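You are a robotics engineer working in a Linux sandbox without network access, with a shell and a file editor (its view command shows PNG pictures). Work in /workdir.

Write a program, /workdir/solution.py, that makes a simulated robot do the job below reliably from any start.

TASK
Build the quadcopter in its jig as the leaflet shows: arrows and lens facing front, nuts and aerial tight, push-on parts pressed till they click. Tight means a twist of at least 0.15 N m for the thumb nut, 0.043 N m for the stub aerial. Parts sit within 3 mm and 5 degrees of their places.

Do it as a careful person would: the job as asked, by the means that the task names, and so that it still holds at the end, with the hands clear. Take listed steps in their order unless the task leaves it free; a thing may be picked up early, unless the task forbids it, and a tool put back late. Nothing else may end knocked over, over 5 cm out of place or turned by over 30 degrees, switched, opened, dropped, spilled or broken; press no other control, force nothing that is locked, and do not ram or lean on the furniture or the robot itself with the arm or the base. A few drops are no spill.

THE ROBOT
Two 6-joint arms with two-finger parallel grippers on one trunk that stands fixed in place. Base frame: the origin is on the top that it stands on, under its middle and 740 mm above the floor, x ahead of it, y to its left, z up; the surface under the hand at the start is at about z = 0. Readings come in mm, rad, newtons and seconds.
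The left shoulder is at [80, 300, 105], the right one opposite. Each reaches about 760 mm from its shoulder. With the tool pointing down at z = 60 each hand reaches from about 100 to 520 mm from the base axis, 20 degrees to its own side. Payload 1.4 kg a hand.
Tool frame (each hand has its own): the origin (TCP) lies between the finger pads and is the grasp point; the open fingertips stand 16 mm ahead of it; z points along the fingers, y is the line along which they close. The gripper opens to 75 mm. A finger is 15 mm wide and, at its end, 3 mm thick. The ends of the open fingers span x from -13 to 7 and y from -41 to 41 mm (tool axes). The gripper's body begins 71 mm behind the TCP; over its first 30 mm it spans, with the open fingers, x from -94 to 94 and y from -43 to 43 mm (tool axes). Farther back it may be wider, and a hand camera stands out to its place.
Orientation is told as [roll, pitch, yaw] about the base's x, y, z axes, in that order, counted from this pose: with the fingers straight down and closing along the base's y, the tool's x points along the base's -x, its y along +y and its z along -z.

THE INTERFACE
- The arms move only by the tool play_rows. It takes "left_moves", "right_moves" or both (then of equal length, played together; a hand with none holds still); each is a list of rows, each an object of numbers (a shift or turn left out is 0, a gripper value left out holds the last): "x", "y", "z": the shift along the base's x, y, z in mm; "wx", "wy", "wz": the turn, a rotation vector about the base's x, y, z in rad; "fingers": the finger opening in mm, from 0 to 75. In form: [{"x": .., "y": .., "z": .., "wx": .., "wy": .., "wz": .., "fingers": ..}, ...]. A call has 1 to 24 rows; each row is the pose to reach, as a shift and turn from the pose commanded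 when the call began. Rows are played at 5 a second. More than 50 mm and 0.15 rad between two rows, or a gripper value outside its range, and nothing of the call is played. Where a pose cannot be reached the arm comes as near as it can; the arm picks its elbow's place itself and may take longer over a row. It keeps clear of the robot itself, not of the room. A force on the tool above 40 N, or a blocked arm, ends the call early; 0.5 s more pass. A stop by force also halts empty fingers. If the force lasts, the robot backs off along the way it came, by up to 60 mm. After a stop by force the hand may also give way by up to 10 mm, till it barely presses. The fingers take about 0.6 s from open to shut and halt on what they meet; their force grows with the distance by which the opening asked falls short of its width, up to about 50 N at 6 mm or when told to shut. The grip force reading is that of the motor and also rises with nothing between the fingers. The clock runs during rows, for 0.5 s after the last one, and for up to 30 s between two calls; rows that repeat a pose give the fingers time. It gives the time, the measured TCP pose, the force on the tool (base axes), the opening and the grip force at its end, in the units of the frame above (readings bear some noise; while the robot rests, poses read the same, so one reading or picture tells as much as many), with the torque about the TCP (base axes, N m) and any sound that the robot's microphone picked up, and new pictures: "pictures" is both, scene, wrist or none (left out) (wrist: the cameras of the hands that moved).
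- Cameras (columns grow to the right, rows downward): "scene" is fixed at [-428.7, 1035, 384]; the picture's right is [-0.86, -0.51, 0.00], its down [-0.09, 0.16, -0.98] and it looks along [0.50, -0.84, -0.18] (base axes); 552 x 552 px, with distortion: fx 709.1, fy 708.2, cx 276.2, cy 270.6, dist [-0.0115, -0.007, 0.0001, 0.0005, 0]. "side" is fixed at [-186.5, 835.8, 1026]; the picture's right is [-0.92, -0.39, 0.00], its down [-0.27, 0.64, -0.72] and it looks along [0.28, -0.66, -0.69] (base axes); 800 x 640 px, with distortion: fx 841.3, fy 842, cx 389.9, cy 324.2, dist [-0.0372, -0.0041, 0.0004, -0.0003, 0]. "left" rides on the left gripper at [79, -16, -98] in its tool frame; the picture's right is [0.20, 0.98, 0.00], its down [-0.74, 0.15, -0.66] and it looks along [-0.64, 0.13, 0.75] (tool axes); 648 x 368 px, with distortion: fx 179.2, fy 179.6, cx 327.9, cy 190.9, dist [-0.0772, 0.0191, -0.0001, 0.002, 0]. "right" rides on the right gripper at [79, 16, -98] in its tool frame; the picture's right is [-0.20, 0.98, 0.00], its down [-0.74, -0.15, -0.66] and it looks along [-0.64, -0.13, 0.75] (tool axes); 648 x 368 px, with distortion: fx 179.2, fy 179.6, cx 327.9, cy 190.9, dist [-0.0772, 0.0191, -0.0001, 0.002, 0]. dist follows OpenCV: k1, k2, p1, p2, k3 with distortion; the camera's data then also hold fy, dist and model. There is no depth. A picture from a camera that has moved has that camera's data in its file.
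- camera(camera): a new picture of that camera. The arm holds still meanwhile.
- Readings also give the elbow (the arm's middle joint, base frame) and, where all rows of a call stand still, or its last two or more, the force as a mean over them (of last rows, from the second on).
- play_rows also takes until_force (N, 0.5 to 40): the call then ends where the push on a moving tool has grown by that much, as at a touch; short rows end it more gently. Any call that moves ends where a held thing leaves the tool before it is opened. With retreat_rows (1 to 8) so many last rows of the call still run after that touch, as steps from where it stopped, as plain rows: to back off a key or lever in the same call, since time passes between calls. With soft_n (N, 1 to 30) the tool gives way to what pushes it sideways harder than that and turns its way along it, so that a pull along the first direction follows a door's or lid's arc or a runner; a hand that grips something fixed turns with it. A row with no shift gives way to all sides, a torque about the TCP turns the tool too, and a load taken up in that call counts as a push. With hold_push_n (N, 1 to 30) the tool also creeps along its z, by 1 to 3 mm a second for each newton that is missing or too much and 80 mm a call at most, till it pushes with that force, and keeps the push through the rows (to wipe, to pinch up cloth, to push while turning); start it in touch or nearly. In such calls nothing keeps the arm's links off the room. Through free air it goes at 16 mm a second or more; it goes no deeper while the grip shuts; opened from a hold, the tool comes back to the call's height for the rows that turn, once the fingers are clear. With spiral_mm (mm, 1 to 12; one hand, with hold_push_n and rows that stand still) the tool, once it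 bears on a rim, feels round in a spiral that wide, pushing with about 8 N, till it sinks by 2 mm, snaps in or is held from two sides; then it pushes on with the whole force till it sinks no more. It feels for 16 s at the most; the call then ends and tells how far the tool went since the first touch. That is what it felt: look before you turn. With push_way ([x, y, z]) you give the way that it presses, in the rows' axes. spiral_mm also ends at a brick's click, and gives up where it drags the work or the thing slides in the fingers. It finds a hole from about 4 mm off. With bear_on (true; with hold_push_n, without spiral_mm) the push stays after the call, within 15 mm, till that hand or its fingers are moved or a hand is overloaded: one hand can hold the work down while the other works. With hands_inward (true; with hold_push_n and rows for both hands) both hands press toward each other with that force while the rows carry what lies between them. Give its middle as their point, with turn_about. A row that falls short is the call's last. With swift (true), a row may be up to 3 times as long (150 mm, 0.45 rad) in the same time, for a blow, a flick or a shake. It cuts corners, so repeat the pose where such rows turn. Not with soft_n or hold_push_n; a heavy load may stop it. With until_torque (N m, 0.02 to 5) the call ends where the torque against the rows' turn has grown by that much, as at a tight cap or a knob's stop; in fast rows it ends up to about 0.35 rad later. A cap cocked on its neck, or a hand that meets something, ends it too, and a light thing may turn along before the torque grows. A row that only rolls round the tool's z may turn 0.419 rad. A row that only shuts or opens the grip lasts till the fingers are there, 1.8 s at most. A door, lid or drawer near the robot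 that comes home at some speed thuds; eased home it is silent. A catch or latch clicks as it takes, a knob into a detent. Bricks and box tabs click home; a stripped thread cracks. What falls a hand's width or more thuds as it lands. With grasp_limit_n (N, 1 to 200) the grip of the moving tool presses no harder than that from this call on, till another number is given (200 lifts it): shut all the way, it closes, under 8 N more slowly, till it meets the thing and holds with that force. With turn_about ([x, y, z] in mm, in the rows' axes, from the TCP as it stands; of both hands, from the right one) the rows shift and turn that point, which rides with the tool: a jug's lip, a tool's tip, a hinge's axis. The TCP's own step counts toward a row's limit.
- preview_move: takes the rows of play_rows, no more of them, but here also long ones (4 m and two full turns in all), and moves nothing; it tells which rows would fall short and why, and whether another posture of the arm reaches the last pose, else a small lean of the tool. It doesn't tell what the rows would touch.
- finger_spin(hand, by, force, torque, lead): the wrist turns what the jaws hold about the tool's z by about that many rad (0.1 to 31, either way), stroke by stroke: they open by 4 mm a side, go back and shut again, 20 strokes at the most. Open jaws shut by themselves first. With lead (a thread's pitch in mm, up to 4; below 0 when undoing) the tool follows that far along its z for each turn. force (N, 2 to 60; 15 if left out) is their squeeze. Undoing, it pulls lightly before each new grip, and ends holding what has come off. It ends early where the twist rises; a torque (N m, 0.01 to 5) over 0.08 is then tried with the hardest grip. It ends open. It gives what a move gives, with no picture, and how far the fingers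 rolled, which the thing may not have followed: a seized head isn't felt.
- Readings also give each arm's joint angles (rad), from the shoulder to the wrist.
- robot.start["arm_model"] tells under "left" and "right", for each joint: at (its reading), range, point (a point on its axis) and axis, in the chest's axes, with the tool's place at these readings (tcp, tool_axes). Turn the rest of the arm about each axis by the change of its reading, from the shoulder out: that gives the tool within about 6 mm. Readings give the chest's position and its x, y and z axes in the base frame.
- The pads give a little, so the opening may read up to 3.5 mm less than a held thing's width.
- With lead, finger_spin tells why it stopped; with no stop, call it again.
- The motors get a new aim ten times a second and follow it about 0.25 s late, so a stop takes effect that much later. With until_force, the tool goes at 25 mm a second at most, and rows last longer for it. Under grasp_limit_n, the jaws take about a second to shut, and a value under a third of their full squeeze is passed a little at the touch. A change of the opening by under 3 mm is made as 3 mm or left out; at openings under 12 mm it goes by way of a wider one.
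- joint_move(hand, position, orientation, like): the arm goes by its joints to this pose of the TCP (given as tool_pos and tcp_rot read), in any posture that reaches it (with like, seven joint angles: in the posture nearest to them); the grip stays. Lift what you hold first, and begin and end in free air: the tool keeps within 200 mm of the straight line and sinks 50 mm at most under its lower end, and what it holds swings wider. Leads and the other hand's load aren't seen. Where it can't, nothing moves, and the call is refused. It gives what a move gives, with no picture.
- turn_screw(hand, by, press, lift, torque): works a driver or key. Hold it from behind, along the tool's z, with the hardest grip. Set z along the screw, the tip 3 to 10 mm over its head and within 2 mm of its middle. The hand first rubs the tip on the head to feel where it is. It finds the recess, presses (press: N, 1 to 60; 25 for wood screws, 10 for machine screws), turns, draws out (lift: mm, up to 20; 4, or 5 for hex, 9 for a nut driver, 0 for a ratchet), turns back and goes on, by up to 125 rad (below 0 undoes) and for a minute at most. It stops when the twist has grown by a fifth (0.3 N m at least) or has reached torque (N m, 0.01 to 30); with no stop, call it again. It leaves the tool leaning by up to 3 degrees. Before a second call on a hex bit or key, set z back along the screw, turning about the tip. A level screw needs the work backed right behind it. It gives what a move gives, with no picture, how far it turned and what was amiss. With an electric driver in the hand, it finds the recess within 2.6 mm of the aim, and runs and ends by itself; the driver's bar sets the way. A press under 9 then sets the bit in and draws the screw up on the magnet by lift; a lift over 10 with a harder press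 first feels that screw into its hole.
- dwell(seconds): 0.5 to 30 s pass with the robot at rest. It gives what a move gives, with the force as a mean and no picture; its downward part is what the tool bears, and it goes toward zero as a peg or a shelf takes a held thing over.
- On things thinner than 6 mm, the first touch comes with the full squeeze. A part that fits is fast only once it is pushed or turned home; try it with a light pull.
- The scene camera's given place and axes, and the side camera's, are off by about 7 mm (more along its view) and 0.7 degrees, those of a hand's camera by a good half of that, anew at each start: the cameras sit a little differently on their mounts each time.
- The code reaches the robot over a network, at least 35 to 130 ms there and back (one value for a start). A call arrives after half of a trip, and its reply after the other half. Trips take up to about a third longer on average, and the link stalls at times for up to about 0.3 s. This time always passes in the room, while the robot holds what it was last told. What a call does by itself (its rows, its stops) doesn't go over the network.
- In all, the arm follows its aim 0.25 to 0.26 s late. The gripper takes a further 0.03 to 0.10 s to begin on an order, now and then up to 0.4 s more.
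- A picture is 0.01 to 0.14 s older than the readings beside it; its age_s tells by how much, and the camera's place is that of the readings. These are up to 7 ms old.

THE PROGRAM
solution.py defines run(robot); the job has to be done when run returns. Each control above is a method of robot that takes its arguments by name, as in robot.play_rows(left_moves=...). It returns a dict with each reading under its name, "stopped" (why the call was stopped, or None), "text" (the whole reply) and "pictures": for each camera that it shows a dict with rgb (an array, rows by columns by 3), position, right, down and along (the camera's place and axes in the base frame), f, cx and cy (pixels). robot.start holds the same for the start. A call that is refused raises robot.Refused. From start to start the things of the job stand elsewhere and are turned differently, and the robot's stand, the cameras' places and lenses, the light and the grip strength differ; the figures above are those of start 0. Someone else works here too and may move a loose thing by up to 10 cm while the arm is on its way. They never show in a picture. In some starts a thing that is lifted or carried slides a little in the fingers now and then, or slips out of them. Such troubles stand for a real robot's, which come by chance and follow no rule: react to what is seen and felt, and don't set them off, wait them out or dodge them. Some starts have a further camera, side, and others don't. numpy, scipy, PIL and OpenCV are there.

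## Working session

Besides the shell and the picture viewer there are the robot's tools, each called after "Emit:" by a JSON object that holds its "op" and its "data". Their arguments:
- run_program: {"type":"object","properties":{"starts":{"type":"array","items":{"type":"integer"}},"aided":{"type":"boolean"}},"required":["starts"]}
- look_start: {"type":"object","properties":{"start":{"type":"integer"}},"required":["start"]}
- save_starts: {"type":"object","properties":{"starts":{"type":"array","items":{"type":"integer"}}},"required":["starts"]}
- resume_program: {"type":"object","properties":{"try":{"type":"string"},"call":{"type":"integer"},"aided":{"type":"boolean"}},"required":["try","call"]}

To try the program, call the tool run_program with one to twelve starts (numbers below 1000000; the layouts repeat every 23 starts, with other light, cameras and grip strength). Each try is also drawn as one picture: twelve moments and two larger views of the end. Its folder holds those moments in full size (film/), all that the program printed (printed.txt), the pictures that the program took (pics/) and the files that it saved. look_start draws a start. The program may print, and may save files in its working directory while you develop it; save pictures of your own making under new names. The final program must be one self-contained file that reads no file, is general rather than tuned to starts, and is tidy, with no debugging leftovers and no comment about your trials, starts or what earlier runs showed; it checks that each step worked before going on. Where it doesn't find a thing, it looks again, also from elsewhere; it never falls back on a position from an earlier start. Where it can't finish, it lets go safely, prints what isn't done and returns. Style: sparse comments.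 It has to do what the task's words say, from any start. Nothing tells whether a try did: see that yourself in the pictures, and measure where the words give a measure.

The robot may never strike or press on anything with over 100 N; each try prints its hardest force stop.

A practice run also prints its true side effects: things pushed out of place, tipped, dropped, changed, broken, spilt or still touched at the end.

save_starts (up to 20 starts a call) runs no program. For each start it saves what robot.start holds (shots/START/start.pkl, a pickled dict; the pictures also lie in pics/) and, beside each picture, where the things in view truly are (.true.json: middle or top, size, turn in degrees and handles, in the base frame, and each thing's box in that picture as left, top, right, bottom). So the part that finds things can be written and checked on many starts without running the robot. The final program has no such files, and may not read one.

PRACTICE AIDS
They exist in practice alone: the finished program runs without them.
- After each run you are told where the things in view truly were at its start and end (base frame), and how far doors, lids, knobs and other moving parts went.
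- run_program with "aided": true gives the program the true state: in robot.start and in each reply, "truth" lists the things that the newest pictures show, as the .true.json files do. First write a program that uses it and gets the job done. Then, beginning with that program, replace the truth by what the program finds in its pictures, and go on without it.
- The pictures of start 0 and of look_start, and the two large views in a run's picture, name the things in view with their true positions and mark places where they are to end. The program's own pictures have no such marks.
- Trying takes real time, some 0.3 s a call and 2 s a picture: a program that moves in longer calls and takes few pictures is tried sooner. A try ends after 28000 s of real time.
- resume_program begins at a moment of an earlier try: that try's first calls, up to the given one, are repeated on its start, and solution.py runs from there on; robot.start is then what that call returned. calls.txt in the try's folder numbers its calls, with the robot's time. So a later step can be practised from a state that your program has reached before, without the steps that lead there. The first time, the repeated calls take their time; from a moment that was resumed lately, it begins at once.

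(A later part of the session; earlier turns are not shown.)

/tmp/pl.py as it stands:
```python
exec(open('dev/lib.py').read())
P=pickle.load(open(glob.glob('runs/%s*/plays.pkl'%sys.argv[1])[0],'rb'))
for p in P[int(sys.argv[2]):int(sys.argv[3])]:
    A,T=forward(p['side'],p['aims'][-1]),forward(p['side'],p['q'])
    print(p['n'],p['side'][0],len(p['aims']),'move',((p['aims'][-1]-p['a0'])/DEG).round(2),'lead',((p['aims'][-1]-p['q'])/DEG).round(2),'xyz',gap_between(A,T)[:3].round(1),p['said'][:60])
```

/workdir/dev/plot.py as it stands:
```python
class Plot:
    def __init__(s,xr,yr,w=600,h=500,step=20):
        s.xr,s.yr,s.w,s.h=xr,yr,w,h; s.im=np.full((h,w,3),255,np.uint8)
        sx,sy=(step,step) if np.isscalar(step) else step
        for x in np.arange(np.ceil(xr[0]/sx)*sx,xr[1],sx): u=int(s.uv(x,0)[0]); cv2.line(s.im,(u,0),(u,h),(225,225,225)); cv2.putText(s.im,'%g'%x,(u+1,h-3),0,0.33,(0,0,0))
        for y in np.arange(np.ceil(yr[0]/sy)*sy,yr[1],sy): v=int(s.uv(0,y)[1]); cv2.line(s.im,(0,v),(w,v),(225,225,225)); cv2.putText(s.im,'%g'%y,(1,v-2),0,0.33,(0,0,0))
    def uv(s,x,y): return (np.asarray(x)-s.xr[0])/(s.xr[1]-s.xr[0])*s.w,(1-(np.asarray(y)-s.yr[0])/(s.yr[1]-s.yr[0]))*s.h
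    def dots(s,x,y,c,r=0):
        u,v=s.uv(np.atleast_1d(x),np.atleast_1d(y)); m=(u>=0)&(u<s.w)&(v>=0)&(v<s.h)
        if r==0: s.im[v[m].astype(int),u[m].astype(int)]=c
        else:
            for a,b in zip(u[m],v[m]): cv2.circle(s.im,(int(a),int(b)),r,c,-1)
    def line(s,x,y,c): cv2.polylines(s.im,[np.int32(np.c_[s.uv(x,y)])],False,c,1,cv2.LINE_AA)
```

```bash
cd /workdir && cat src/l_fit.py src/m_job.py
```

```text
# ---------------------------------------------------------------- fitting parts

Thread = collections.namedtuple('Thread', 'length pitch twist')
THREADS = {NUT: Thread(5.0, 0.8, 0.22), AERIAL: Thread(2.1, 0.7, 0.08)}
PROPS = (TEAL_PROP, ORANGE_PROP)
PUSHED = (CONTROLLER, DOME, NOSE, PUCK, *PROPS)
PLAY_IN_JIG = spread_of((0.7, 0.7, 0.05), (0.05, 0.05, 1.2))
PLAY_ON_STUDS = spread_of((1.8, 1.8, 0.1), (0.1, 0.1, 2))
TRIALS = [(0, 0), (0, 0)] + [(r * np.cos(a), r * np.sin(a)) for r in (1.1, 2.1) for a in np.array([0, 3, 1, 4, 2, 5]) * PI / 3 + r]


class Fitter(Handler):
    """Brings held parts to their seats.

    fast lists the parts that can no longer shift on the base plate; host is the one of them that is to carry the next.
    """

    def __init__(self, cell):
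        super().__init__(cell)
        self.fast, self.host, self.frame = [], None, PLATE

    def aim_at(self, host):
        own = inv(self.cell.jig.T)
        solids = [s.moved(own @ part.T) for part in self.fast if part is not host for s in part.model.solids]
        self.host, self.frame = host, Model(PLATE.solids + solids, 1.5)

    def jig_scene(self):
        jig = self.cell.jig
        rest = [part for part in self.cell.standing()[1:] if part not in self.fast]
        return ([Body(self.host.model, self.host.T, PLAY_ON_STUDS)] if self.host else []) + [
            Body(self.frame, jig.T, PLAY_IN_JIG), Body(STAND, jig.T), *backdrop(rest, jig.T[:3, 3], 200)]

    def sight(self, hand):
        """The correction to the hand's own reckoning, from a look at the jig, and how far its load has slid."""
        view, scene = self.cell.look(hand), self.jig_scene()
        view.spread, expected = spread_of(1.5, 0.3), scene[0].T
        view.riders += [(hand.load.model, hand.grip)] if hand.load else []
        fit([view], scene, (4, 2.5, 1.5))
        note('jig', view, scene[0], gap_between(view.T, hand.camera()), gap_between(scene[0].T, expected))
        view.spread, view.riders = None, view.riders[:1]
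        bias = expected @ inv(scene[0].T) @ view.T @ inv(hand.camera())
        return bias, self.check_grip(hand, view, scene) if hand.load else 0

    def height(self, hand, goal, bias):
        return self.held_at(hand, bias)[2, 3] - goal[2, 3]

    def enter(self, hand, goal, fussy):
        """Lowers the held part onto what guides it, trying round about where it catches."""
        kind = hand.load.kind
        entry, rest = ENTRY[kind], THREADS[kind].length if kind in THREADS else 1.2 * (kind in PUSHED)
        self.cell.travel(hand, hand.readings(self.tool_for(hand, shifted(goal, (entry + 9) * UP))))
        bias, slid = self.sight(hand)
        for n, trial in enumerate(TRIALS):
            aim = shifted(goal, np.r_[trial, 0])
            above = shifted(aim, (entry + 2.5) * UP)
            if slid > 2.5 and fussy:
                raise Fault(f'the {kind.name} has slid in the fingers')
            hand.line(self.tool_for(hand, above, bias))
            if n < 2 or n % 3 == 2:
                hand.settle(self.tool_for(hand, above, bias), 1.2, 1)
                bias, slid = self.sight(hand)
            hand.settle(self.tool_for(hand, above, bias), 0.5, 4)
            note('lined up', gap_between(self.held_at(hand, bias), goal))
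            for low, high in ((entry - 5.5, entry - 2.5), (rest - 3, min(rest + 2.2, (rest + entry) / 2)))[entry - 6 < rest:]:
                hand.line(self.tool_for(hand, shifted(aim, low * UP), bias), 2)
                note('lowered', gap_between(self.held_at(hand, bias), goal), hand, said(hand))
                if self.height(hand, goal, bias) > high:
                    break
            else:
                return bias
            hand.line(shifted(hand.tool(), (entry + 2.5 - self.height(hand, goal, bias)) * UP), 4)
        raise Fault(f'the {kind.name} does not go into its place')

    def push(self, hand, forces):
        """Pushes straight down, ever harder, till it clicks or the fingers slide."""
        start, sunk = hand.tool(), 0
        for force in forces:
            if self.clicked(hand) or sunk > 3.5 + 0.15 * force:
                break
            sunk = start[2, 3] - hand.bear_down(shifted(start, -sunk * UP), force)
            note(' push', force, 'sunk %.1f' % sunk, gap_between(hand.tool(), start), hand, said(hand))
        hand.bear_down(shifted(start, -min(sunk, 1.5) * UP), 0.5)
        return self.clicked(hand)

    def clicked(self, hand):
        return any('snap' in sound or 'click' in sound for sound in hand.sounds)

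    def press_from_above(self, hand, part):
        """Presses with the fingertips on a part that stands in its place."""
        gap = 7 * (part.kind in PROPS)
        top = part.model.corners[:, 2].max() - 0.3 * gap
        tools = np.array([pose((top + 6 * abs(np.sin(tilt))) * UP, rz(turn) @ ry(tilt) @ DOWN) @ pose(-FINGER_END * UP)
                          for tilt in np.arange(-3, 4) * 0.15 for turn in np.arange(24) * PI / 12])
        cost = Planner(self.cell, part, part.T).costs(hand, part.T[None], tools, gap, 60, 14)[:, 0]
        tool = part.T @ tools[(cost + np.nan_to_num(abs(hand.readings(part.T @ tools) - hand.q)).max(1)).argmin()]
        self.cell.travel(hand, hand.readings(shifted(tool, 14 * UP)))
        hand.fingers(gap)
        tool = inv(self.sight(hand)[0]) @ tool
        hand.line(shifted(tool, 4 * UP))
        hand.settle(shifted(tool, 4 * UP))
        hand.line(shifted(tool, -2 * UP), 2)
        done = self.push(hand, (9, 16, 21, 25, 29, 33))
        hand.rise(HOVER)
        return done

    def screw(self, hand, leg, goal, bias):
        """Runs the held part down its thread, stroke by stroke, till the twist has risen twice at the same spot."""
        kind, cell = hand.load.kind, self.cell
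        thread, wide = THREADS[kind], leg.hold.width + 13
        centre, seated = (inv(bias) @ goal)[:3, 3], self.tool_for(hand, goal, bias)

        def postures(angles, heights):
            return hand.readings(np.array([pose(centre + z * UP, rz(-a)) @ pose(-centre) @ seated
                                           for a, z in np.broadcast(angles, heights)]))

        def arc(a, b, step):
            shares = np.linspace(0, 1, int(abs(b - a) / step) + 2)[1:-1]
            return a + (b - a) * np.r_[shares, (shares[-1:] + 3) / 4, 1]

        angles = np.arange(-4.2, 4.21, 0.1)
        q = postures(angles, 0)
        free = slack(q) > 0.035
        free[free] = cell.heights.room(hand.side, hand.frames(q[free]), wide, -1) > -0.2
        first, last = angles[~free & (angles < -0.25)].max(initial=-4.2) + 0.1, angles[~free & (angles > 0.25)].min(initial=4.2) - 0.1
        part, hand.load = hand.load, None
        part.T, part.state = goal, 'fitted'
        cell.remap()
        home, angle, turned, rises = 2 * PI * thread.length / thread.pitch, 0, 0, 0
        tight = False
        while not tight and turned < 2 * home and hand.gap > leg.hold.width - 6:
            near = rises or turned + last - angle > home - 2
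            way = arc(angle, last, 0.09 if near else 0.24)
            heights = np.maximum(thread.length - (turned + way - angle) * thread.pitch / 2 / PI, 0) - 2 * (turned < 5)
            rose = hand.play(postures(way, heights), swift=not near, until_torque=thread.twist * (1 if near else 1.5))
            reached = wrap(heading(seated) - heading(hand.tool()) - (angle + last) / 2) + (angle + last) / 2
            rises = (rises + 1 if reached - angle < 0.6 else 1) if rose else 0
            note(' stroke', 'turned %.2f' % (turned + reached - angle), hand, hand.reply[hand.side + '_torque'], said(hand)[:70])
            if rose and reached < last - 0.1:
                way = arc(reached, min(reached + 0.3, last), 0.06)
                hand.play(postures(way, heights[0]))
                reached = way[-1]
                note(' stroke', 'on', hand, hand.reply[hand.side + '_torque'], said(hand)[:70])
            turned += reached - angle
            tight = rises > (1 if turned > 0.9 * home else 5)
            if not tight:
                angle = max(first, reached - 1.3) if rose else first
                back = postures(np.r_[[reached] * 2, arc(reached, angle, 0.24), [angle] * 4], max(heights[-1], 0))
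                hand.play(back, {0: wide, len(back) - 3: 0}, swift=True)
        hand.fingers(wide)
        hand.rise(HOVER)
        return tight

    def fit_part(self, leg, fussy):
        """Fits the held part, and tells whether it has been felt or heard to go home."""
        hand, goal, part = leg.hand, leg.target, leg.hand.load
        hand.sounds = []
        bias = self.enter(hand, goal, fussy)
        if part.kind in THREADS:
            return self.screw(hand, leg, goal, bias)
        done = part.kind not in PUSHED or self.push(hand, (8, 13, 17, 20, 23))
        self.let_go(hand, opening(leg.hold, False), goal, 0, 'fitted')
        return done or self.press_from_above(hand, part) or self.press_from_above(hand, part)

    def measure(self, parts, hand):
        """Finds how the fitted parts truly sit on the base plate, and gives those that are out of place."""
        cell = self.cell
        views = [cell.look_at(hand, cell.jig.T[:3, 3] + DECK * UP, 190, slant) for slant in (0.1, 0.65)]
        views, scene = [view for view in views if view], [Body(self.frame, cell.jig.T, PLAY_IN_JIG), Body(STAND, cell.jig.T)]
        seen = [Part(part.kind, part.T) for part in parts]
        for view in views:
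            view.spread = spread_of(1.5, 0.3)
        for body in seen:
            body.spread = PLAY_ON_STUDS
        fit(views, scene + seen, (4, 2.5, 1.5))
        amiss = []
        for part, body in zip(parts, seen):
            T = cell.jig.T @ inv(scene[0].T) @ body.T
            note('measured', part.kind.name, body, gap_between(T, part.T))
            if body.extent > 60 and body.support < 0.2 or norm(body.middle() - part.middle()) > 4:
                amiss.append(part)
            part.T = T
        cell.remap()
        return amiss


# ---------------------------------------------------------------- the job

class Job(Fitter):
    def __init__(self, cell):
        super().__init__(cell)
        self.done = []

    def goal(self, step):
        if step.host is None or step.host >= len(self.done):
            return self.cell.jig.T @ step.seat
        return self.done[step.host].T @ inv(STEPS[step.host].seat) @ step.seat

    def loose(self, kind):
        return [part for part in self.cell.parts if part.kind is kind and part.state == 'loose']

    def choose(self, step):
        """The loose part that is easiest to bring to the step's seat, and its first leg."""
        if not self.loose(step.kind):
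            self.cell.search([step.kind])
        plans = [Planner(self.cell, part, self.goal(step)) for part in self.loose(step.kind)]
        for plan in sorted(plans, key=lambda plan: getattr(plan.best_leg(), 'cost', np.inf)):
            leg = plan.first_leg()
            if leg:
                return plan.part, leg
        raise GiveUp(f'no {step.kind.name} is {"within reach" if plans else "to be found"}')

    def recover(self, leg, goal):
        """Gets the hand clear and empty after a fault."""
        for _ in range(3):
            try:
                self.back_off(leg.hand)
                if leg.hand.load:
                    self.put_down(leg._replace(last=True), goal)
                return
            except Fault as fault:
                print(f'While recovering: {fault}.')
        if leg.hand.load:
            raise GiveUp(f'the {leg.hand.load.kind.name} could not be put down')

    def do_step(self, step):
        faults = 0
        self.aim_at(None if step.host is None else self.done[step.host])
        for _ in range(14):
            part, leg = self.choose(step)
            note('==', step.kind.name, part.middle()[:2].round(), leg.hand.side, 'last' if leg.last else 'via', 'cost %.1f pen %.1f' % (leg.cost, leg.hold.penalty), 'tilt %.0f/%.0f' % tuple(np.arccos(min(1, -(T @ leg.grasp)[2, 2])) / DEG for T in (leg.source, leg.target)), 't', leg.hand.reply['time_s'])
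            try:
                self.take(part, leg)
                if not leg.last:
                    self.put_down(leg, self.goal(step))
                elif self.fit_part(leg, fussy=faults < 2):
                    return part
                else:
                    raise GiveUp(f'the {step.kind.name} is not {"tight" if step.kind in THREADS else "home"}')
            except Fault as fault:
                print(f'Trying again: {fault}.')
                if not isinstance(fault, Moved):
                    faults += 1
                    leg.hand.failed += [leg.hand.readings(T @ leg.grasp) for T in (leg.source, leg.target)][bool(leg.hand.load):][:1]
                if part.state == 'fitted':
                    raise GiveUp(f'the {step.kind.name} could not be made fast') from None
                self.recover(leg, self.goal(step))
        raise GiveUp(f'the {step.kind.name} could not be fitted')

    def clear_round_jig(self):
        """Moves away the parts that the growing quadcopter would put out of reach."""
        cell = self.cell
        for part in [part for part in cell.parts if abs(part.middle() - cell.jig.T[:3, 3]).max() < 190]:
            number = max(k for k, step in enumerate(STEPS) if step.kind is part.kind)
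            goal, to_come = self.goal(STEPS[number]), [Body(step.kind.model, self.goal(step)) for step in STEPS[:number]]
            later = Planner(cell, part, goal, to_come).first_leg()
            if number > 4 and (later is None or later.cost > 22):
                plan = Planner(cell, part, goal)
                plan.add_stations()
                plan.to_go[:plan.ends] = np.inf
                leg = plan.best_leg() or plan.best_leg(rough=True)
                note('clearing', part.kind.name, part.middle().round(), later and later.cost, leg and leg.cost)
                if leg:
                    try:
                        self.take(part, leg)
                        self.put_down(leg, goal)
                    except Fault:
                        self.recover(leg, goal)

    def build(self):
        if not self.done:
            self.clear_round_jig()
        for step in STEPS[len(self.done):]:
            part = self.do_step(step)
            self.done.append(part)
            for hand in self.cell.hands:
                hand.failed = []
            if len(self.done) == BOLTED:
                amiss = self.measure(self.done[:5], min(self.cell.hands, key=lambda hand: -abs(hand.q - PARKED).max()))
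                self.fast += self.done
            elif len(self.done) > BOLTED:
                self.fast.append(part)
            checkpoint(self)  # DEV
```

```bash
cd /workdir && for s in 24 30; do echo "--- $s"; grep -E '^(## step|==|Trying|!!!!|While|missing|clearing)' runs/034_start$s/log.txt | cut -c1-150; done; free -m; nproc
```

```text
--- 24
missing []
## step 0 call 60 cpu 87
== motor arm [173. 133.] left last cost 1.8 pen 0.0 tilt 0/0 t 184.2
## step 1 call 85 cpu 90
== motor arm [384. 214.] left last cost 2.2 pen 0.0 tilt 9/9 t 280.8
## step 2 call 109 cpu 92
== motor arm [301. 333.] left last cost 0.3 pen 0.0 tilt 0/0 t 320.2
## step 3 call 132 cpu 94
== motor arm [213. -30.] right last cost 0.9 pen 0.0 tilt 0/0 t 243.3
Trying again: the right arm was held up on its way.
While recovering: the right arm was held up on its way.
== motor arm [157.  -1.] left last cost 0.3 pen 0.0 tilt 0/0 t 363.2
## step 4 call 193 cpu 99
== power board [ 315. -106.] left last cost 1.0 pen 0.0 tilt 9/9 t 459.7
## step 5 call 232 cpu 101
== thumb nut [219. 355.] left last cost 2.5 pen 0.0 tilt 0/0 t 513.6
## step 6 call 293 cpu 103
== thumb nut [322. 451.] left last cost 3.0 pen 0.0 tilt 9/9 t 679.7
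## step 7 call 344 cpu 106
== thumb nut [166. 485.] left last cost 2.5 pen 0.0 tilt 0/0 t 844.1
## step 8 call 400 cpu 108
== thumb nut [441. 442.] left last cost 2.5 pen 0.0 tilt 0/0 t 1002.1
## step 9 call 461 cpu 111
== flight controller [ 212. -260.] right via cost 4.5 pen 0.0 tilt 0/0 t 413.7
== flight controller [170.  -1.] left last cost 0.3 pen 0.0 tilt 0/0 t 1180.4
## step 10 call 534 cpu 117
== dome cover [ 601. -249.] right via cost 6.6 pen 0.0 tilt 27/27 t 1218.3
Trying again: the right hand has met something.
== dome cover [ 604. -248.] right via cost 12.5 pen 0.0 tilt 27/27 t 1316.1
Trying again: the right hand has met something.
== dome cover [ 604. -248.] right via cost 18.5 pen 0.0 tilt 27/27 t 1338.7
== dome cover [206. -70.] left last cost 0.4 pen 0.0 tilt 0/0 t 1295.4
## step 11 call 625 cpu 129
== battery [ 99. 393.] left via cost 9.6 pen 0.0 tilt 36/36 t 1440.0
Trying again: the left arm was held up on its way.
== battery [ 99. 394.] left via cost 15.6 pen 0.0 tilt 36/36 t 1457.8
== battery [313. 227.] left last cost 0.7 pen 0.0 tilt 0/0 t 1493.0
## step 12 call 689 cpu 137
== nose camera [594. 365.] left via cost 6.9 pen 0.4 tilt 24/24 t 1542.0
Trying again: the left hand has met something.
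== nose camera [597. 363.] left via cost 7.5 pen 0.4 tilt 30/30 t 1575.7
== nose camera [204.   1.] left last cost 0.7 pen 0.0 tilt 9/9 t 1619.0
Trying again: the nose camera does not go into its place.
== nose camera [206.   0.] right last cost 0.7 pen 0.0 tilt 9/9 t 1386.9
Trying again: the nose camera does not go into its place.
== nose camera [206. -85.] right last cost 3.2 pen 0.0 tilt 18/18 t 1935.2
## step 13 call 1039 cpu 161
== positioning puck [ 279. -225.] right via cost 8.3 pen 0.0 tilt 40/40 t 2017.6
== positioning puck [171.  -2.] left last cost 0.3 pen 0.0 tilt 0/0 t 1777.9
## step 14 call 1092 cpu 167
== stub aerial [414. 509.] left last cost 5.5 pen 0.0 tilt 0/0 t 2109.8
## step 15 call 1137 cpu 170
== orange propeller [ 452. -321.] right via cost 4.7 pen 0.0 tilt 0/0 t 2068.5
== orange propeller [169.  -1.] left last cost 0.4 pen 0.0 tilt 0/0 t 2231.5
## step 16 call 1189 cpu 175
== teal propeller [121. -89.] right last cost 1.5 pen 0.0 tilt 9/9 t 2274.8
Trying again: the right arm was held up on its way.
While recovering: the right arm was held up on its way.
== teal propeller [195. -84.] left last cost 2.3 pen 0.0 tilt 18/18 t 2320.4
## step 17 call 1247 cpu 181
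== orange propeller [ 290. -373.] right last cost 5.8 pen 0.0 tilt 27/27 t 2375.5
## step 18 call 1289 cpu 186
== teal propeller [ 489. -214.] right via cost 7.5 pen 0.0 tilt 36/36 t 2500.0
== teal propeller [194.  82.] left last cost 0.3 pen 0.0 tilt 0/0 t 2427.4
## step 19 call 1342 cpu 191
--- 30
missing []
## step 0 call 62 cpu 78
== motor arm [212.   8.] left last cost 1.8 pen 0.0 tilt 0/0 t 193.8
## step 1 call 83 cpu 86
== motor arm [449. 352.] left last cost 2.4 pen 0.0 tilt 9/9 t 294.5
## step 2 call 107 cpu 88
== motor arm [458. 203.] left last cost 0.6 pen 0.0 tilt 0/0 t 339.2
## step 3 call 136 cpu 90
== motor arm [277. 164.] left via cost 4.7 pen 0.0 tilt 9/9 t 391.6
== motor arm [266. 181.] left last cost 0.3 pen 0.0 tilt 0/0 t 431.4
## step 4 call 179 cpu 94
== power board [ 300. -222.] right last cost 1.0 pen 0.0 tilt 9/9 t 256.2
## step 5 call 208 cpu 95
== thumb nut [316. 305.] left last cost 2.6 pen 0.0 tilt 0/0 t 478.4
## step 6 call 272 cpu 98
== thumb nut [300. 439.] left last cost 3.7 pen 0.0 tilt 9/9 t 710.6
## step 7 call 344 cpu 101
== thumb nut [202. 332.] left last cost 2.6 pen 0.0 tilt 0/0 t 900.8
## step 8 call 403 cpu 103
== thumb nut [130. 315.] left via cost 11.6 pen 2.1 tilt 23/23 t 1073.3
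== thumb nut [220.  -3.] left last cost 2.5 pen 0.0 tilt 0/0 t 1120.5
## step 9 call 528 cpu 114
== flight controller [ 433. -223.] right last cost 1.0 pen 0.0 tilt 9/9 t 529.8
## step 10 call 557 cpu 117
== dome cover [ 365. -387.] right last cost 1.5 pen 0.0 tilt 9/9 t 1386.8
## step 11 call 589 cpu 119
== battery [208. 226.] left last cost 1.0 pen 0.0 tilt 9/9 t 1340.3
Trying again: the battery does not go into its place.
== battery [312. 204.] left last cost 1.0 pen 0.0 tilt 9/9 t 1618.3
## step 12 call 751 cpu 129
== nose camera [489. 445.] left via cost 6.7 pen 0.0 tilt 27/27 t 1671.4
== nose camera [171.   1.] right last cost 0.7 pen 0.0 tilt 9/9 t 1449.2
## step 13 call 861 cpu 137
== positioning puck [206. -74.] left via cost 8.2 pen 0.0 tilt 40/40 t 1724.3
== positioning puck [313. 201.] left last cost 0.3 pen 0.0 tilt 0/0 t 1900.8
## step 14 call 919 cpu 144
== stub aerial [245. 434.] left via cost 16.8 pen 0.0 tilt 14/14 t 1956.8
== stub aerial [226. 182.] right via cost 12.1 pen 0.0 tilt 46/46 t 1853.8
Trying again: the right hand has met something.
== stub aerial [226. 184.] left via cost 12.3 pen 0.0 tilt 44/48 t 2003.9
== stub aerial [192.  83.] right last cost 3.1 pen 0.0 tilt 9/9 t 2035.5
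## step 15 call 1025 cpu 159
== orange propeller [ 433. -412.] right via cost 5.4 pen 0.0 tilt 18/18 t 2202.3
== orange propeller [169.  -0.] left last cost 0.4 pen 0.0 tilt 0/0 t 2073.8
## step 16 call 1102 cpu 166
== teal propeller [ 122. -169.] right last cost 1.4 pen 0.0 tilt 9/9 t 2257.1
## step 17 call 1147 cpu 170
== orange propeller [ 193. -234.] right via cost 4.8 pen 0.0 tilt 9/9 t 2409.0
== orange propeller [ 313. -215.] right last cost 0.4 pen 0.0 tilt 0/0 t 2446.1
## step 18 call 1226 cpu 176
== teal propeller [ 482. -299.] right last cost 1.5 pen 0.0 tilt 9/9 t 2530.3
## step 19 call 1260 cpu 178
               total        used        free      shared  buff/cache   available
Mem:            3984         368        3496          13         363        3616
Swap:              0           0           0
2
```

```bash
cd /workdir && for s in 33 36; do echo "--- $s"; grep -E '^(==|Trying|!!!!|While|missing|clearing|gone)' runs/034_start$s/log.txt | cut -c1-120 | head -42; done; cat dev/n.py dev/lib.py dev/pl.py
```

```text
--- 33
missing []
== motor arm [467. 121.] right last cost 6.0 pen 0.0 tilt 27/27 t 142.1
== motor arm [256.  63.] right last cost 4.2 pen 0.0 tilt 18/18 t 211.2
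== motor arm [402. 188.] left via cost 4.6 pen 0.0 tilt 0/0 t 118.9
== motor arm [146. -84.] right last cost 0.3 pen 0.0 tilt 0/0 t 290.7
== motor arm [500. 261.] left last cost 1.3 pen 0.0 tilt 9/9 t 333.3
Trying again: the left hand has met something.
== motor arm [501. 262.] left last cost 2.2 pen 0.0 tilt 18/18 t 391.7
== power board [ 292. -296.] right last cost 0.4 pen 0.0 tilt 0/0 t 371.5
== thumb nut [155. 190.] right last cost 4.9 pen 0.0 tilt 18/18 t 474.7
== thumb nut [344. 263.] left via cost 6.8 pen 0.0 tilt 0/0 t 439.9
gone #51 sup 0.00 ext 103 match -0.69 shown 1.00 thumb nut
Trying again: something has been moved.
== thumb nut [262. 231.] left via cost 6.8 pen 0.0 tilt 0/0 t 713.6
== thumb nut [146.   0.] right last cost 2.6 pen 0.0 tilt 0/0 t 708.6
gone #56 sup 0.33 ext 136 match -0.08 shown 1.00 thumb nut
Trying again: something has been moved.
== thumb nut [146.   1.] right last cost 2.6 pen 0.0 tilt 0/0 t 870.3
gone #57 sup 0.18 ext 115 match -0.08 shown 1.00 thumb nut
Trying again: something has been moved.
== thumb nut [146.   1.] right last cost 2.6 pen 0.0 tilt 0/0 t 990.2
gone #58 sup 0.23 ext 116 match -0.08 shown 1.00 thumb nut
Trying again: something has been moved.
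== thumb nut [146.   1.] right last cost 2.6 pen 0.0 tilt 0/0 t 1111.8
gone #59 sup 0.24 ext 113 match -0.08 shown 1.00 thumb nut
Trying again: something has been moved.
== thumb nut [146.   1.] right last cost 2.6 pen 0.0 tilt 0/0 t 1234.5
gone #60 sup 0.17 ext 104 match -0.08 shown 1.00 thumb nut
Trying again: something has been moved.
== thumb nut [146.   1.] right last cost 2.6 pen 0.0 tilt 0/0 t 1355.1
gone #61 sup 0.23 ext 114 match -0.08 shown 1.00 thumb nut
Trying again: something has been moved.
== thumb nut [146.   1.] right last cost 2.6 pen 0.0 tilt 0/0 t 1477.4
gone #62 sup 0.23 ext 117 match -0.08 shown 1.00 thumb nut
Trying again: something has been moved.
== thumb nut [146.   1.] right last cost 2.6 pen 0.0 tilt 0/0 t 1598.3
gone #63 sup 0.24 ext 116 match -0.09 shown 1.00 thumb nut
Trying again: something has been moved.
== thumb nut [146.   1.] right last cost 2.6 pen 0.0 tilt 0/0 t 1718.9
gone #64 sup 0.23 ext 113 match -0.09 shown 1.00 thumb nut
Trying again: something has been moved.
== thumb nut [146.   1.] right last cost 2.6 pen 0.0 tilt 0/0 t 1837.4
--- 36
missing []
== motor arm [279. 139.] right last cost 2.3 pen 0.0 tilt 9/9 t 322.4
== motor arm [387. 146.] right last cost 3.8 pen 0.0 tilt 18/18 t 381.0
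== motor arm [457.  74.] left via cost 4.6 pen 0.0 tilt 0/0 t 294.2
== motor arm [205.   1.] right last cost 0.3 pen 0.0 tilt 0/0 t 433.3
== motor arm [605. 313.] left via cost 6.8 pen 0.0 tilt 18/18 t 477.0
Trying again: the left hand has met something.
== motor arm [607. 314.] left via cost 5.5 pen 0.0 tilt 0/0 t 551.2
Trying again: the left hand has met something.
== motor arm [606. 314.] left via cost 11.4 pen 0.0 tilt 0/0 t 581.2
Trying again: the motor arm has slipped out.
== motor arm [606. 312.] left via cost 7.9 pen 0.0 tilt 27/27 t 605.2
Trying again: the left hand has met something.
== motor arm [606. 313.] left via cost 13.0 pen 0.0 tilt 0/0 t 636.2
== motor arm [158.   1.] right last cost 0.3 pen 0.0 tilt 0/0 t 528.9
== power board [ 131. -165.] right last cost 2.4 pen 0.0 tilt 18/18 t 727.2
== thumb nut [233. 216.] left last cost 5.9 pen 0.0 tilt 18/18 t 691.0
== thumb nut [214. 269.] left via cost 6.8 pen 0.0 tilt 0/0 t 956.3
== thumb nut [170.   0.] right last cost 2.5 pen 0.0 tilt 0/0 t 788.6
gone #55 sup 0.20 ext 108 match -0.09 shown 1.00 thumb nut
Trying again: something has been moved.
== thumb nut [169.   1.] right last cost 2.5 pen 0.0 tilt 0/0 t 1148.4
gone #56 sup 0.17 ext 102 match -0.09 shown 1.00 thumb nut
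Trying again: something has been moved.
== thumb nut [170.   1.] right last cost 2.5 pen 0.0 tilt 0/0 t 1279.0
gone #57 sup 0.16 ext 105 match -0.09 shown 1.00 thumb nut
Trying again: something has been moved.
== thumb nut [170.   1.] right last cost 2.5 pen 0.0 tilt 0/0 t 1411.8
gone #58 sup 0.16 ext 104 match -0.09 shown 1.00 thumb nut
Trying again: something has been moved.
== thumb nut [170.   1.] right last cost 2.5 pen 0.0 tilt 0/0 t 1542.8
gone #59 sup 0.18 ext 105 match -0.09 shown 1.00 thumb nut
Trying again: something has been moved.
== thumb nut [170.   1.] right last cost 2.5 pen 0.0 tilt 0/0 t 1686.0
gone #60 sup 0.18 ext 110 match -0.09 shown 1.00 thumb nut
Trying again: something has been moved.
== thumb nut [170.   1.] right last cost 2.5 pen 0.0 tilt 0/0 t 1816.5
gone #61 sup 0.18 ext 105 match -0.09 shown 1.00 thumb nut
Trying again: something has been moved.
== thumb nut [170.   1.] right last cost 2.5 pen 0.0 tilt 0/0 t 1960.7
gone #62 sup 0.18 ext 102 match -0.09 shown 1.00 thumb nut
Trying again: something has been moved.
exec(open('dev/lib.py').read())
ims=[]; lab=[]; S=int(os.environ.get('S',2)); cache={}
def get(a):
    f,k=a.split(':')
    if f not in cache: cache[f]=load_notes(os.path.basename(sorted(glob.glob('runs/%s*'%f))[0]))
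    return cache[f][int(k)]
for a in sys.argv[1:]:
    tag,v,bs=get(a); v.spread=None
    bodies=[Body(getattr(SHARED[n],'model',SHARED[n]),T) for n,T in bs]; v.riders=[(gripper_model(round(v.gap)),inv(MOUNT[v.side]))]
    e=fit([v],bodies,(1.5,))[0] if bodies else None
    crop=tuple(map(int,os.environ['CROP'].split(','))) if 'CROP' in os.environ else None
    if crop is None:
        uv=v.project(apply(bodies[0].T,bodies[0].model.corners)); m=(uv.min(0)+uv.max(0))/2; r=int(os.environ.get('R',70)); m=np.clip(m,r,v.size-r).astype(int); crop=(m[0]-r,m[1]-r,m[0]+r,m[1]+r)
    if os.environ.get('BOTH') or os.environ.get('RAW'): ims.append(draw(v,None,S,crop)); lab.append(a+' '+tag)
    if not os.environ.get('RAW'): ims.append(draw(v,e,S,crop)); lab.append('%s %s %.2f'%(a,tag,bodies[0].support if bodies else 0))
montage(ims,int(os.environ.get('COLS',3)),labels=lab)
import glob as _g
for f in sorted(_g.glob('/workdir/src/[a-y]_*.py'))+['/workdir/dev/tools.py','/workdir/dev/plot.py']: exec(compile(open(f).read(),f,'exec'))
def toolT(e,h): return pose(e[h+'_tool_pos'],Rotation.from_euler('xyz',e[h+'_tcp_rot']).as_matrix()@DOWN)
class NoRobot:
    start=pickle.load(open('/workdir/shots/0/start.pkl','rb'))
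def load_cell(path):
    D=pickle.load(open(path,'rb')); c=Cell(NoRobot()); c.cal.errors=D['errors']; c.jig=Body(JIG.model,D['jig']); c.lay_ground()
    for d in D['views']:
        v=object.__new__(View); v.__dict__=dict({'gap':75},**d); v.raw=np.float32(v.raw); c.place_view(v); c.tone(c.hands[SIDES.index(v.side)],v); c.views.append(v)
    return c,D
def truth(s):
    th={}
    for f in glob.glob(f'/workdir/shots/{s%23}/pics/*.true.json'):
        for x in json.load(open(f))['things']: th[(x['name'],tuple(x['centre']))]=x
    return list(th.values())
def load_measured(path):
    c,D=load_cell(path); c.measure_table()
    for v in c.views: c.tone(c.hands[SIDES.index(v.side)],v)
    return c,D
def load_layout(s):
    D=pickle.load(open(f'/workdir/dev/layout{s}.pkl','rb')); c=Cell(NoRobot()); c.cal.errors=D['errors']; c.jig=Body(JIG.model,D['jig'])
    c.table,c.table_turn,c.leaflet=D['table']; c.measured=c.surveyed=True
    K={k.name:k for k in KINDS}; c.parts=[Part(K[n],T,r) for n,r,T in D['parts']]
    for h in c.hands: h.q=h.aim=PARKED
    c.lay_ground(); return c
exec(compile(open('/workdir/dev/common.py').read(),'common','exec'))
def load_ck(folder,n): return load_state(glob.glob('/workdir/runs/%s/ck_%d_*.pkl'%(folder,n))[0],None)
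def load_notes(folder):
    out=[]
    for tag,d,b in pickle.load(open('/workdir/runs/%s/notes.pkl'%folder,'rb')):
        v=object.__new__(View); v.__dict__=d; v.image=v.raw=np.float32(v.raw); out.append((tag,v,b))
    return out
exec(open('dev/lib.py').read())
P=pickle.load(open('runs/%s/plays.pkl'%sys.argv[1],'rb'))
a,b=map(float,sys.argv[2:4])
for p in P:
    if a<=p['t']<=b:
        T=forward(p['side'],p['q']); d=gap_between(T,forward(p['side'],p['aims'][-1]))
        print(p['n'],p['t'],p['side'][0],'rows',len(p['aims']),'q',p['q'].round(2),'dq',((p['q']-p['aims'][-1])/DEG).round(1),'at',T[:3,3].round(),'d',d[:3].round(1),'F',p['force'],p['gap'],p['how'] or '',p['said'][:110])
```

```bash
cd /workdir && grep -B8 -m1 'gone #56' runs/034_start33/log.txt | cut -c1-170; S=3 R=50 BOTH=1 COLS=4 python dev/n.py 034_start33:55 034_start33:56 034_start33:58 034_start36:55
```

```text
Trying again: something has been moved.
== thumb nut [262. 231.] left via cost 6.8 pen 0.0 tilt 0/0 t 713.6
hover #52 sup 0.80 ext 165 match 0.29 shown 1.00 [ 1.  -1.1 -0.   0.   0.  -0.1] gap 39.1 F [ 0.  -0.7  0.5]
closed #53 sup 0.58 ext 134 match 0.17 shown 0.93 [-0.1 -0.1 -0.   0.   0.  -0.1] gap 22.3 F [0.2 0.9 0.1] [ 0.7 -0.3  0.5 -0.1 -0.3  0. ]
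held #54 sup 0.60 ext 134 match 0.16 shown 0.93 [ 0.  0. -0. -0.  0. -0.] [0.68 0.56] slid 0.0
down [ 0.  -0.4 -0.5 -0.   0.1  0. ] gap 22.3 F [0.3 1.6 3. ]
left #55 sup 0.82 ext 170 match 0.27 shown 1.00 [ 0.3  0.3 -0.  -0.   0.  -0.5]
== thumb nut [146.   0.] right last cost 2.6 pen 0.0 tilt 0/0 t 708.6
gone #56 sup 0.33 ext 136 match -0.08 shown 1.00 thumb nut
```

View /workdir/pics/a.png

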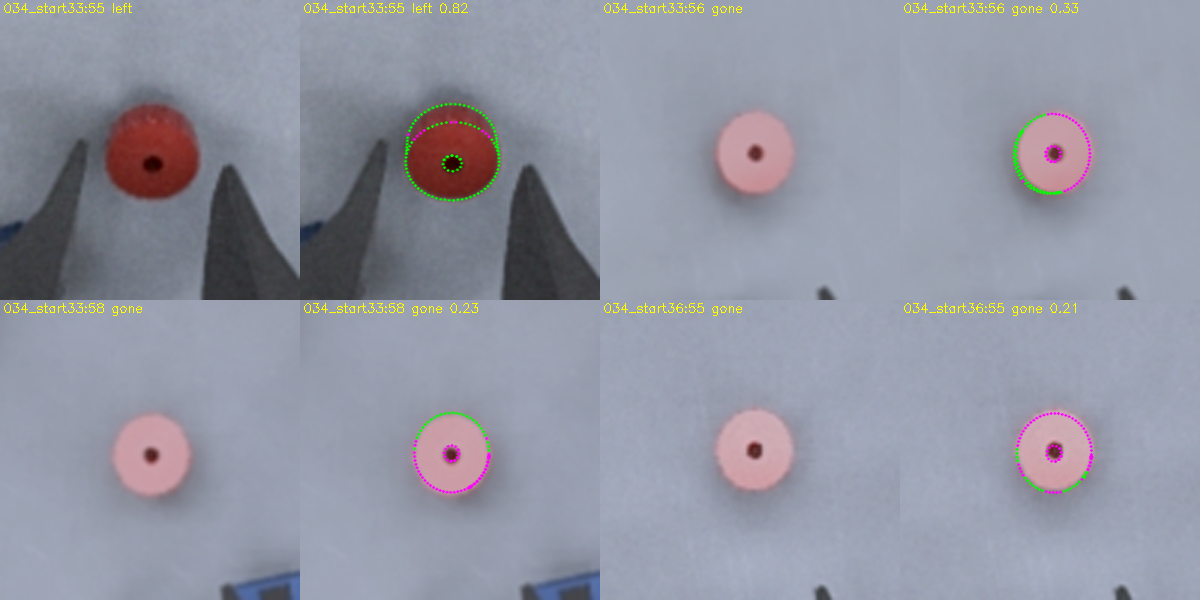

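```bash
cd /workdir && awk '/^== nose camera \[204/{f=1} f' runs/034_start24/log.txt | head -34 | cut -c1-200; echo ....; awk '/^== nose camera \[206. -85/{f=1} f' runs/034_start24/log.txt | awk '/^## step/{exit} 1' | cut -c1-200 | tail -22
```

```text
== nose camera [204.   1.] left last cost 0.7 pen 0.0 tilt 9/9 t 1619.0
hover #107 sup 0.64 ext 180 match 0.33 shown 1.00 [ 1.2 -0.6 -0.   0.  -0.  -1.7] gap 36.0 F [-0.1  0.   0.7]
closed #108 sup 0.55 ext 187 match 0.15 shown 0.96 [-0.3  0.5 -0.  -0.  -0.  -1.9] gap 21.2 F [-0.4  1.2  0.5] [-0.2 -0.2  1.  -0.2 -0.1  0.5]
goal [304.5  69.9  30. ]
jig #109 sup 0.62 ext 2172 [ 0.6  0.6  0.5 -0.1  0.   0. ] [0.38 0.29 0.01 0.   0.   0.01]
held #110 sup 0.73 ext 187 match 0.30 shown 0.96 [-0.  0. -0. -0.  0.  0.] [0.88 0.77] slid 0.0
jig #111 sup 0.61 ext 2137 [ 0.4  0.7  0.3 -0.1  0.  -0.1] [0.39 0.3  0.01 0.   0.   0.01]
held #112 sup 0.73 ext 187 match 0.31 shown 0.96 [-0.  0. -0. -0. -0.  0.] [0.88 0.77] slid 0.0
lined up [-0.1  0.1  7.2  0.  -0.1 -0.1]
lowered [-0.3 -0.8  5.  -0.3 -0.3 -0.1] gap 21.2 F [ 2.5 -1.5  6.3]  TRUE [[318.0, 70.0, 47.0], -88.0, 1, [35.0, 59.0]]
jig #113 sup 0.60 ext 2152 [ 0.5  0.7  0.2 -0.1  0.  -0.1] [0.44 0.34 0.01 0.   0.   0.01]
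held #114 sup 0.74 ext 187 match 0.30 shown 0.96 [-0.  0. -0. -0.  0.  0.] [0.89 0.77] slid 0.0
lined up [ 0.8  0.2  8.3 -0.  -0.2  0.2]
lowered [-0.  -0.1  4.6 -0.1 -0.1 -0.2] gap 21.2 F [-0.3  0.8  5.1]  TRUE [[319.0, 71.0, 47.0], -89.0, 0, [35.0, 59.0]]
jig #115 sup 0.60 ext 2130 [ 0.5  0.5  0.4 -0.1  0.1 -0.1] [0.41 0.37 0.01 0.   0.   0.01]
held #116 sup 0.74 ext 187 match 0.30 shown 0.96 [-0.  0. -0. -0. -0.  0.] [0.89 0.77] slid 0.0
lined up [ 0.3  0.6  7.6 -0.  -0.  -0. ]
lowered [ 0.5  0.8  4.7 -0.2 -0.3  0.1] gap 21.2 F [-0.1 -0.5  4.7]  TRUE [[319.0, 71.0, 47.0], -88.0, 1, [35.0, 59.0]]
lined up [ 0.5  0.2  8.1  0.1 -0.   0.2]
lowered [-0.4 -1.4  4.7 -0.3 -0.   0.1] gap 21.2 F [ 0.9 -0.4  6.5]  TRUE [[319.0, 69.0, 47.0], -88.0, 0, [35.0, 59.0]]
lined up [-1.7 -0.5  7.5 -0.2  0.1 -0.1]
lowered [-1.4  1.4  4.9 -0.2  0.3 -0.1] gap 21.2 F [-0.2 -1.2  6.1]  TRUE [[317.0, 72.0, 47.0], -88.0, 0, [35.0, 59.0]]
jig #117 sup 0.60 ext 2138 [ 0.6  0.6  0.3 -0.1  0.  -0.1] [0.46 0.31 0.01 0.   0.   0.01]
held #118 sup 0.73 ext 187 match 0.29 shown 0.96 [-0. -0. -0. -0.  0.  0.] [0.87 0.76] slid 0.0
lined up [-0.8 -0.   6.6  0.2  0.2 -0.3]
lowered [-0.6 -0.7  4.4  0.2  0.2  0. ] gap 21.2 F [-1.1  0.8  5.8]  TRUE [[318.0, 70.0, 47.0], -88.0, 0, [35.0, 59.0]]
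lined up [-1.3  0.1  7.8  0.2  0.3 -0.1]
lowered [-1.5 -0.9  5.1 -0.3 -0.2 -0.2] gap 21.2 F [ 1.8 -2.   6.5]  TRUE [[317.0, 70.0, 47.0], -88.0, 1, [35.0, 59.0]]
lined up [ 1.  -0.2  7.2  0.1  0.1 -0.1]
lowered [ 1.7 -0.8  4.9 -0.7 -0.1  0.1] gap 21.2 F [ 1.5 -0.8  5.1]  TRUE [[320.0, 70.0, 47.0], -88.0, 1, [35.0, 59.0]]
jig #119 sup 0.60 ext 2076 [ 0.6  0.8  0.1 -0.1  0.1 -0. ] [0.49 0.25 0.01 0.   0.   0.01]
held #120 sup 0.78 ext 187 match 0.30 shown 0.96 [-0.  0. -0. -0.  0.  0.] [0.93 0.81] slid 0.0
lined up [-1.3  1.5  7.6  0.1 -0.1  0.1]
lowered [-0.1  2.   4.5 -0.3  0.1  0.1] gap 21.2 F [ 0.3 -1.   8. ]  TRUE [[319.0, 72.0, 47.0], -88.0, 0, [35.0, 59.0]]
....
goal [304.5  69.9  30. ]
jig #145 sup 0.65 ext 3424 [-1.2  0.3  0.3  0.  -0.2  0.1] [-0.3  0.2  0.   0.   0.   0.3]
held #146 sup 0.70 ext 108 match 0.38 shown 0.95 [ 0.2  0.  -0.1  0.   0.   0. ] [0.89 0.83] slid 0.0
jig #147 sup 0.65 ext 3311 [-1.  -0.2  0.4 -0.  -0.3  0. ] [-0.3  0.2  0.   0.   0.   0.3]
held #148 sup 0.69 ext 108 match 0.36 shown 0.95 [ 0.1 -0.  -0.   0.  -0.  -0. ] [0.87 0.78] slid 0.0
lined up [ 0.2  0.3  7.6 -0.1 -0.1 -0.2]
lowered [ 0.   1.6  4.3  0.3 -0.2  0.2] gap 21.2 F [-0.1  0.4  4.9]  TRUE [[319.0, 71.0, 47.0], -89.0, 0, [35.0, 59.0]]
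jig #149 sup 0.65 ext 3281 [-1.5  0.2  0.1  0.  -0.2  0.2] [-0.2  0.1  0.   0.   0.   0.3]
held #150 sup 0.77 ext 110 match 0.35 shown 0.95 [ 0.2  0.  -0.1  0.   0.   0. ] [0.94 0.89] slid 0.0
lined up [-0.3 -0.1  7.7 -0.1  0.1  0. ]
lowered [ 0.9  0.8  4.   0.2 -0.2  0. ] gap 21.2 F [ 0.2 -0.5  3. ]  TRUE [[320.0, 70.0, 47.0], -90.0, 0, [35.0, 59.0]]
jig #151 sup 0.65 ext 3300 [-1.7  0.2  0.2  0.1 -0.3  0.2] [-0.3  0.2  0.   0.   0.   0.3]
held #152 sup 0.54 ext 108 match 0.36 shown 0.95 [ 0.  0. -0.  0.  0.  0.] [0.72 0.64] slid 0.0
lined up [ 0.4  0.7  7.1 -0.1 -0.2  0.2]
lowered [ 1.1  1.1  4.1  0.3 -0.2 -0.1] gap 21.2 F [0.3 1.5 1.4]  TRUE [[320.0, 71.0, 47.0], -90.0, 0, [35.0, 59.0]]
lined up [-1.2 -1.1  7.2 -0.1  0.2  0.1]
lowered [-0.2 -0.3  4.2  0.2 -0.1 -0.3] gap 21.2 F [-0.2  0.3  3.4]  TRUE [[319.0, 69.0, 47.0], -90.0, 0, [35.0, 59.0]]
lined up [-0.8  0.9  6.8  0.1  0.  -0.1]
lowered [-0.9  0.7  0.6  0.1  0.  -0.1] gap 21.2 F [-1.3 -0.2  2.4]  TRUE [[319.0, 70.0, 43.0], -90.0, 0, [31.0, 55.0]]
 push 8 sunk 1.6 [-1.9 -0.7 -3.  -0.3  0.9 -0. ] gap 21.2 F [0.2 0.3 7.8]  TRUE [[319.0, 70.0, 43.0], -90.0, 0, [31.0, 55.0]]
 push 13 sunk 2.7 [-3.7 -0.9 -4.9 -0.2  1.3  0. ] gap 21.2 F [ 0.3  0.3 12.2]  TRUE [[319.0, 70.0, 43.0], -90.0, 0, [31.0, 55.0]]
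 push 17 sunk 4.2 [-4.6 -0.5 -7.  -0.2  1.6  0.1] gap 21.2 F [-0.5  0.4 16.4] heard: snap TRUE [[318.0, 70.0, 42.0], -90.0, 0, [30.0, 54.0]]
```

```bash
cd /workdir && grep -l spiral dev/*.py; cat > /tmp/cnt.py <<'E'
import re,sys,glob,collections
D=collections.defaultdict(list); Y=collections.defaultdict(list)
for f in sorted(glob.glob('runs/%s*/log.txt'%sys.argv[1])):
    k=None;n=0
    for l in list(open(f))+['== end [']:
        if l.startswith('=='):
            if k and n: D[k].append(n)
            k=l[3:l.index('[')].strip(); n=0; pen=' pen 0.0' in l
        elif l.startswith('lined'): n+=1
        elif l.startswith('closed') and pen:
            v=re.findall(r'\[([^\]]*)\]',l); Y[k].append(round(float(v[0].split()[5])+float(v[2].split()[5]),1))
for k in D: print(k,D[k],'yaw in fingers',Y[k])
E
python /tmp/cnt.py 034;  awk '/^== battery \[208/{f=1} f' runs/034_start30/log.txt | grep -v -E '^(jig|held)' | head -20 | cut -c1-170
```

```text
motor arm [1, 1, 1, 2, 1, 2, 1, 1, 1, 1, 1, 1, 1, 3, 1, 1, 14, 1, 1, 1, 2, 1, 1, 1] yaw in fingers [-0.7, -0.2, 0.2, 0.1, 0.5, 0.0, 1.1, 0.3, 0.4, 0.0, 0.5, 0.0, -0.4, 0.0, 0.2, 0.0, 0.2, -0.2, 0.2, 0.4, 0.3, -0.3, 0.4, -1.0, 0.8, 0.4, -0.5, 0.3, -0.2, 0.1, -0.3, -0.8, -0.1]
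power board [2, 1, 1, 1, 2, 1] yaw in fingers [0.4, 0.1, -0.1, 0.1, 0.0, -0.5]
thumb nut [1, 1, 1, 1, 2, 4, 1, 1, 4, 1, 6, 8, 1, 3, 3, 1, 1] yaw in fingers [0.1, -0.3, 0.0, 0.4, 0.2, -0.2, -0.4, 0.0, -0.1, -0.1, -0.1, 0.0, -0.2, 0.1, -0.1, -0.1, -0.1, -0.2, 0.0, 0.1, 0.0, -0.6, -0.2]
flight controller [3, 1, 1, 1, 3] yaw in fingers [-0.2, 0.2, -0.2, 0.2, -0.1, -0.7, -0.3]
dome cover [1, 14, 14, 14, 14, 14, 14, 14, 14, 14, 14, 14, 14, 1, 1, 1] yaw in fingers [0.0, 0.6, 0.1, -1.4, -1.5, -0.3, -0.0, -0.4, -0.1, 0.0, 1.8, 0.7, 1.0, -0.4, -1.3, 2.6, -0.7, -0.8, 0.5]
battery [2, 14, 2, 1, 1] yaw in fingers [0.2, -0.3, -0.1, 0.1, -0.3, 0.2, 0.1, 1.2, 0.2, 0.0, -0.2, 0.2, 0.1, 0.3, 0.3, -0.2, 0.1, 0.1, -0.1, 0.0, -0.1, -0.1]
nose camera [14, 14, 5, 14, 1, 11, 7, 14, 2] yaw in fingers [-1.4, 0.4, 0.2, -1.1, -1.0, -0.7, 0.7, -0.4, -1.9, 1.1]
positioning puck [1, 14, 14, 14, 14, 1, 1, 1, 1] yaw in fingers [-1.8, 0.3, -0.1, 5.5, 0.1, 0.2, 0.0, -0.2, -0.1, -0.5, 0.2, -0.7, 0.3, 0.0, 0.2]
stub aerial [1, 14, 2, 1, 1] yaw in fingers [-0.1, -0.8, -0.4, -1.1, 0.0, -0.1, 0.1, -0.2, 0.0, 0.0]
orange propeller [1, 1, 1, 4, 5, 1, 1, 2, 1] yaw in fingers [0.1, 0.1, -0.4, 0.2, -0.5, 0.0, 0.1, 0.2, -0.4, -0.3, -0.2, -0.3]
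teal propeller [1, 1, 6, 1, 3, 1, 1, 14, 4, 1, 4] yaw in fingers [0.1, -0.3, 0.8, 0.1, -0.6, -0.4, 0.1, 0.4, -0.3, -0.1, -0.3, -0.3, -0.5]
== battery [208. 226.] left last cost 1.0 pen 0.0 tilt 9/9 t 1340.3
hover #86 sup 0.84 ext 291 match 0.45 shown 1.00 [ 1.3  0.6  0.   0.   0.  -0.3] gap 43.4 F [ 0.9 -0.6 -0.3]
closed #87 sup 0.80 ext 242 match 0.38 shown 0.97 [ 0.4  0.4  0.  -0.   0.  -0.1] gap 28.4 F [-0.7 -0.2 -0.4] [-0.6 -0.4 -0.6  0.1  0.3  0.2]
goal [450.9  22.7  30. ]
lined up [-1.7  1.4  9.   0.3  0.3  0.4]
lowered [-0.7  0.6  7.4 -0.1 -0.1  0.2] gap 28.4 F [ 3.  -2.   3.4]  TRUE [[452.0, 20.0, 51.0], -90.0, 0, [38.0, 64.0]]
lined up [ 0.1 -0.2 12.6 -0.1 -0.   0.3]
lowered [-0.2  0.5  7.9 -0.4 -0.4  0.2] gap 28.4 F [ 2.9 -2.6  3.3]  TRUE [[453.0, 21.0, 51.0], -90.0, 0, [38.0, 64.0]]
lined up [ 0.7  1.4 10.5  0.1 -0.1  0. ]
lowered [ 0.   1.7  7.5  0.  -0.1  0. ] gap 28.4 F [ 1.4 -1.2  1.4]  TRUE [[454.0, 23.0, 51.0], -90.0, 0, [38.0, 64.0]]
lined up [-0.8 -1.  10.   0.1  0.  -0. ]
lowered [-1.2 -1.9  8.  -0.2 -0.3 -0. ] gap 28.4 F [ 0.8 -1.   1.7]  TRUE [[453.0, 19.0, 51.0], -90.0, 0, [38.0, 64.0]]
lined up [-1.3  1.   8.8 -0.1  0.2 -0. ]
lowered [-1.2  1.9  7.6 -0.1  0.  -0. ] gap 28.4 F [ 0.4 -0.6  1.3]  TRUE [[453.0, 23.0, 51.0], -90.0, 0, [38.0, 64.0]]
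lined up [ 0.6 -0.6 10.9  0.  -0.1 -0.1]
lowered [-0.2 -0.4  8.  -0.4 -0.2 -0. ] gap 28.4 F [ 3.3 -2.3  2.6]  TRUE [[453.0, 20.0, 51.0], -90.0, 0, [38.0, 64.0]]
lined up [-0.  -1.2 14.1 -0.4 -0.2  0. ]
lowered [-1.   0.4  7.3 -0.4 -0.5  0.1] gap 28.4 F [ 1.5 -0.3  2.6]  TRUE [[452.0, 20.0, 51.0], -90.0, 0, [38.0, 64.0]]
lined up [ 1.66  0.93 11.16  0.    0.    0.  ]
lowered [ 0.6  0.3  7.3 -0.2 -0.4 -0.1] gap 28.4 F [ 2.1 -0.6  3. ]  TRUE [[454.0, 21.0, 51.0], -90.0, 0, [38.0, 64.0]]
```

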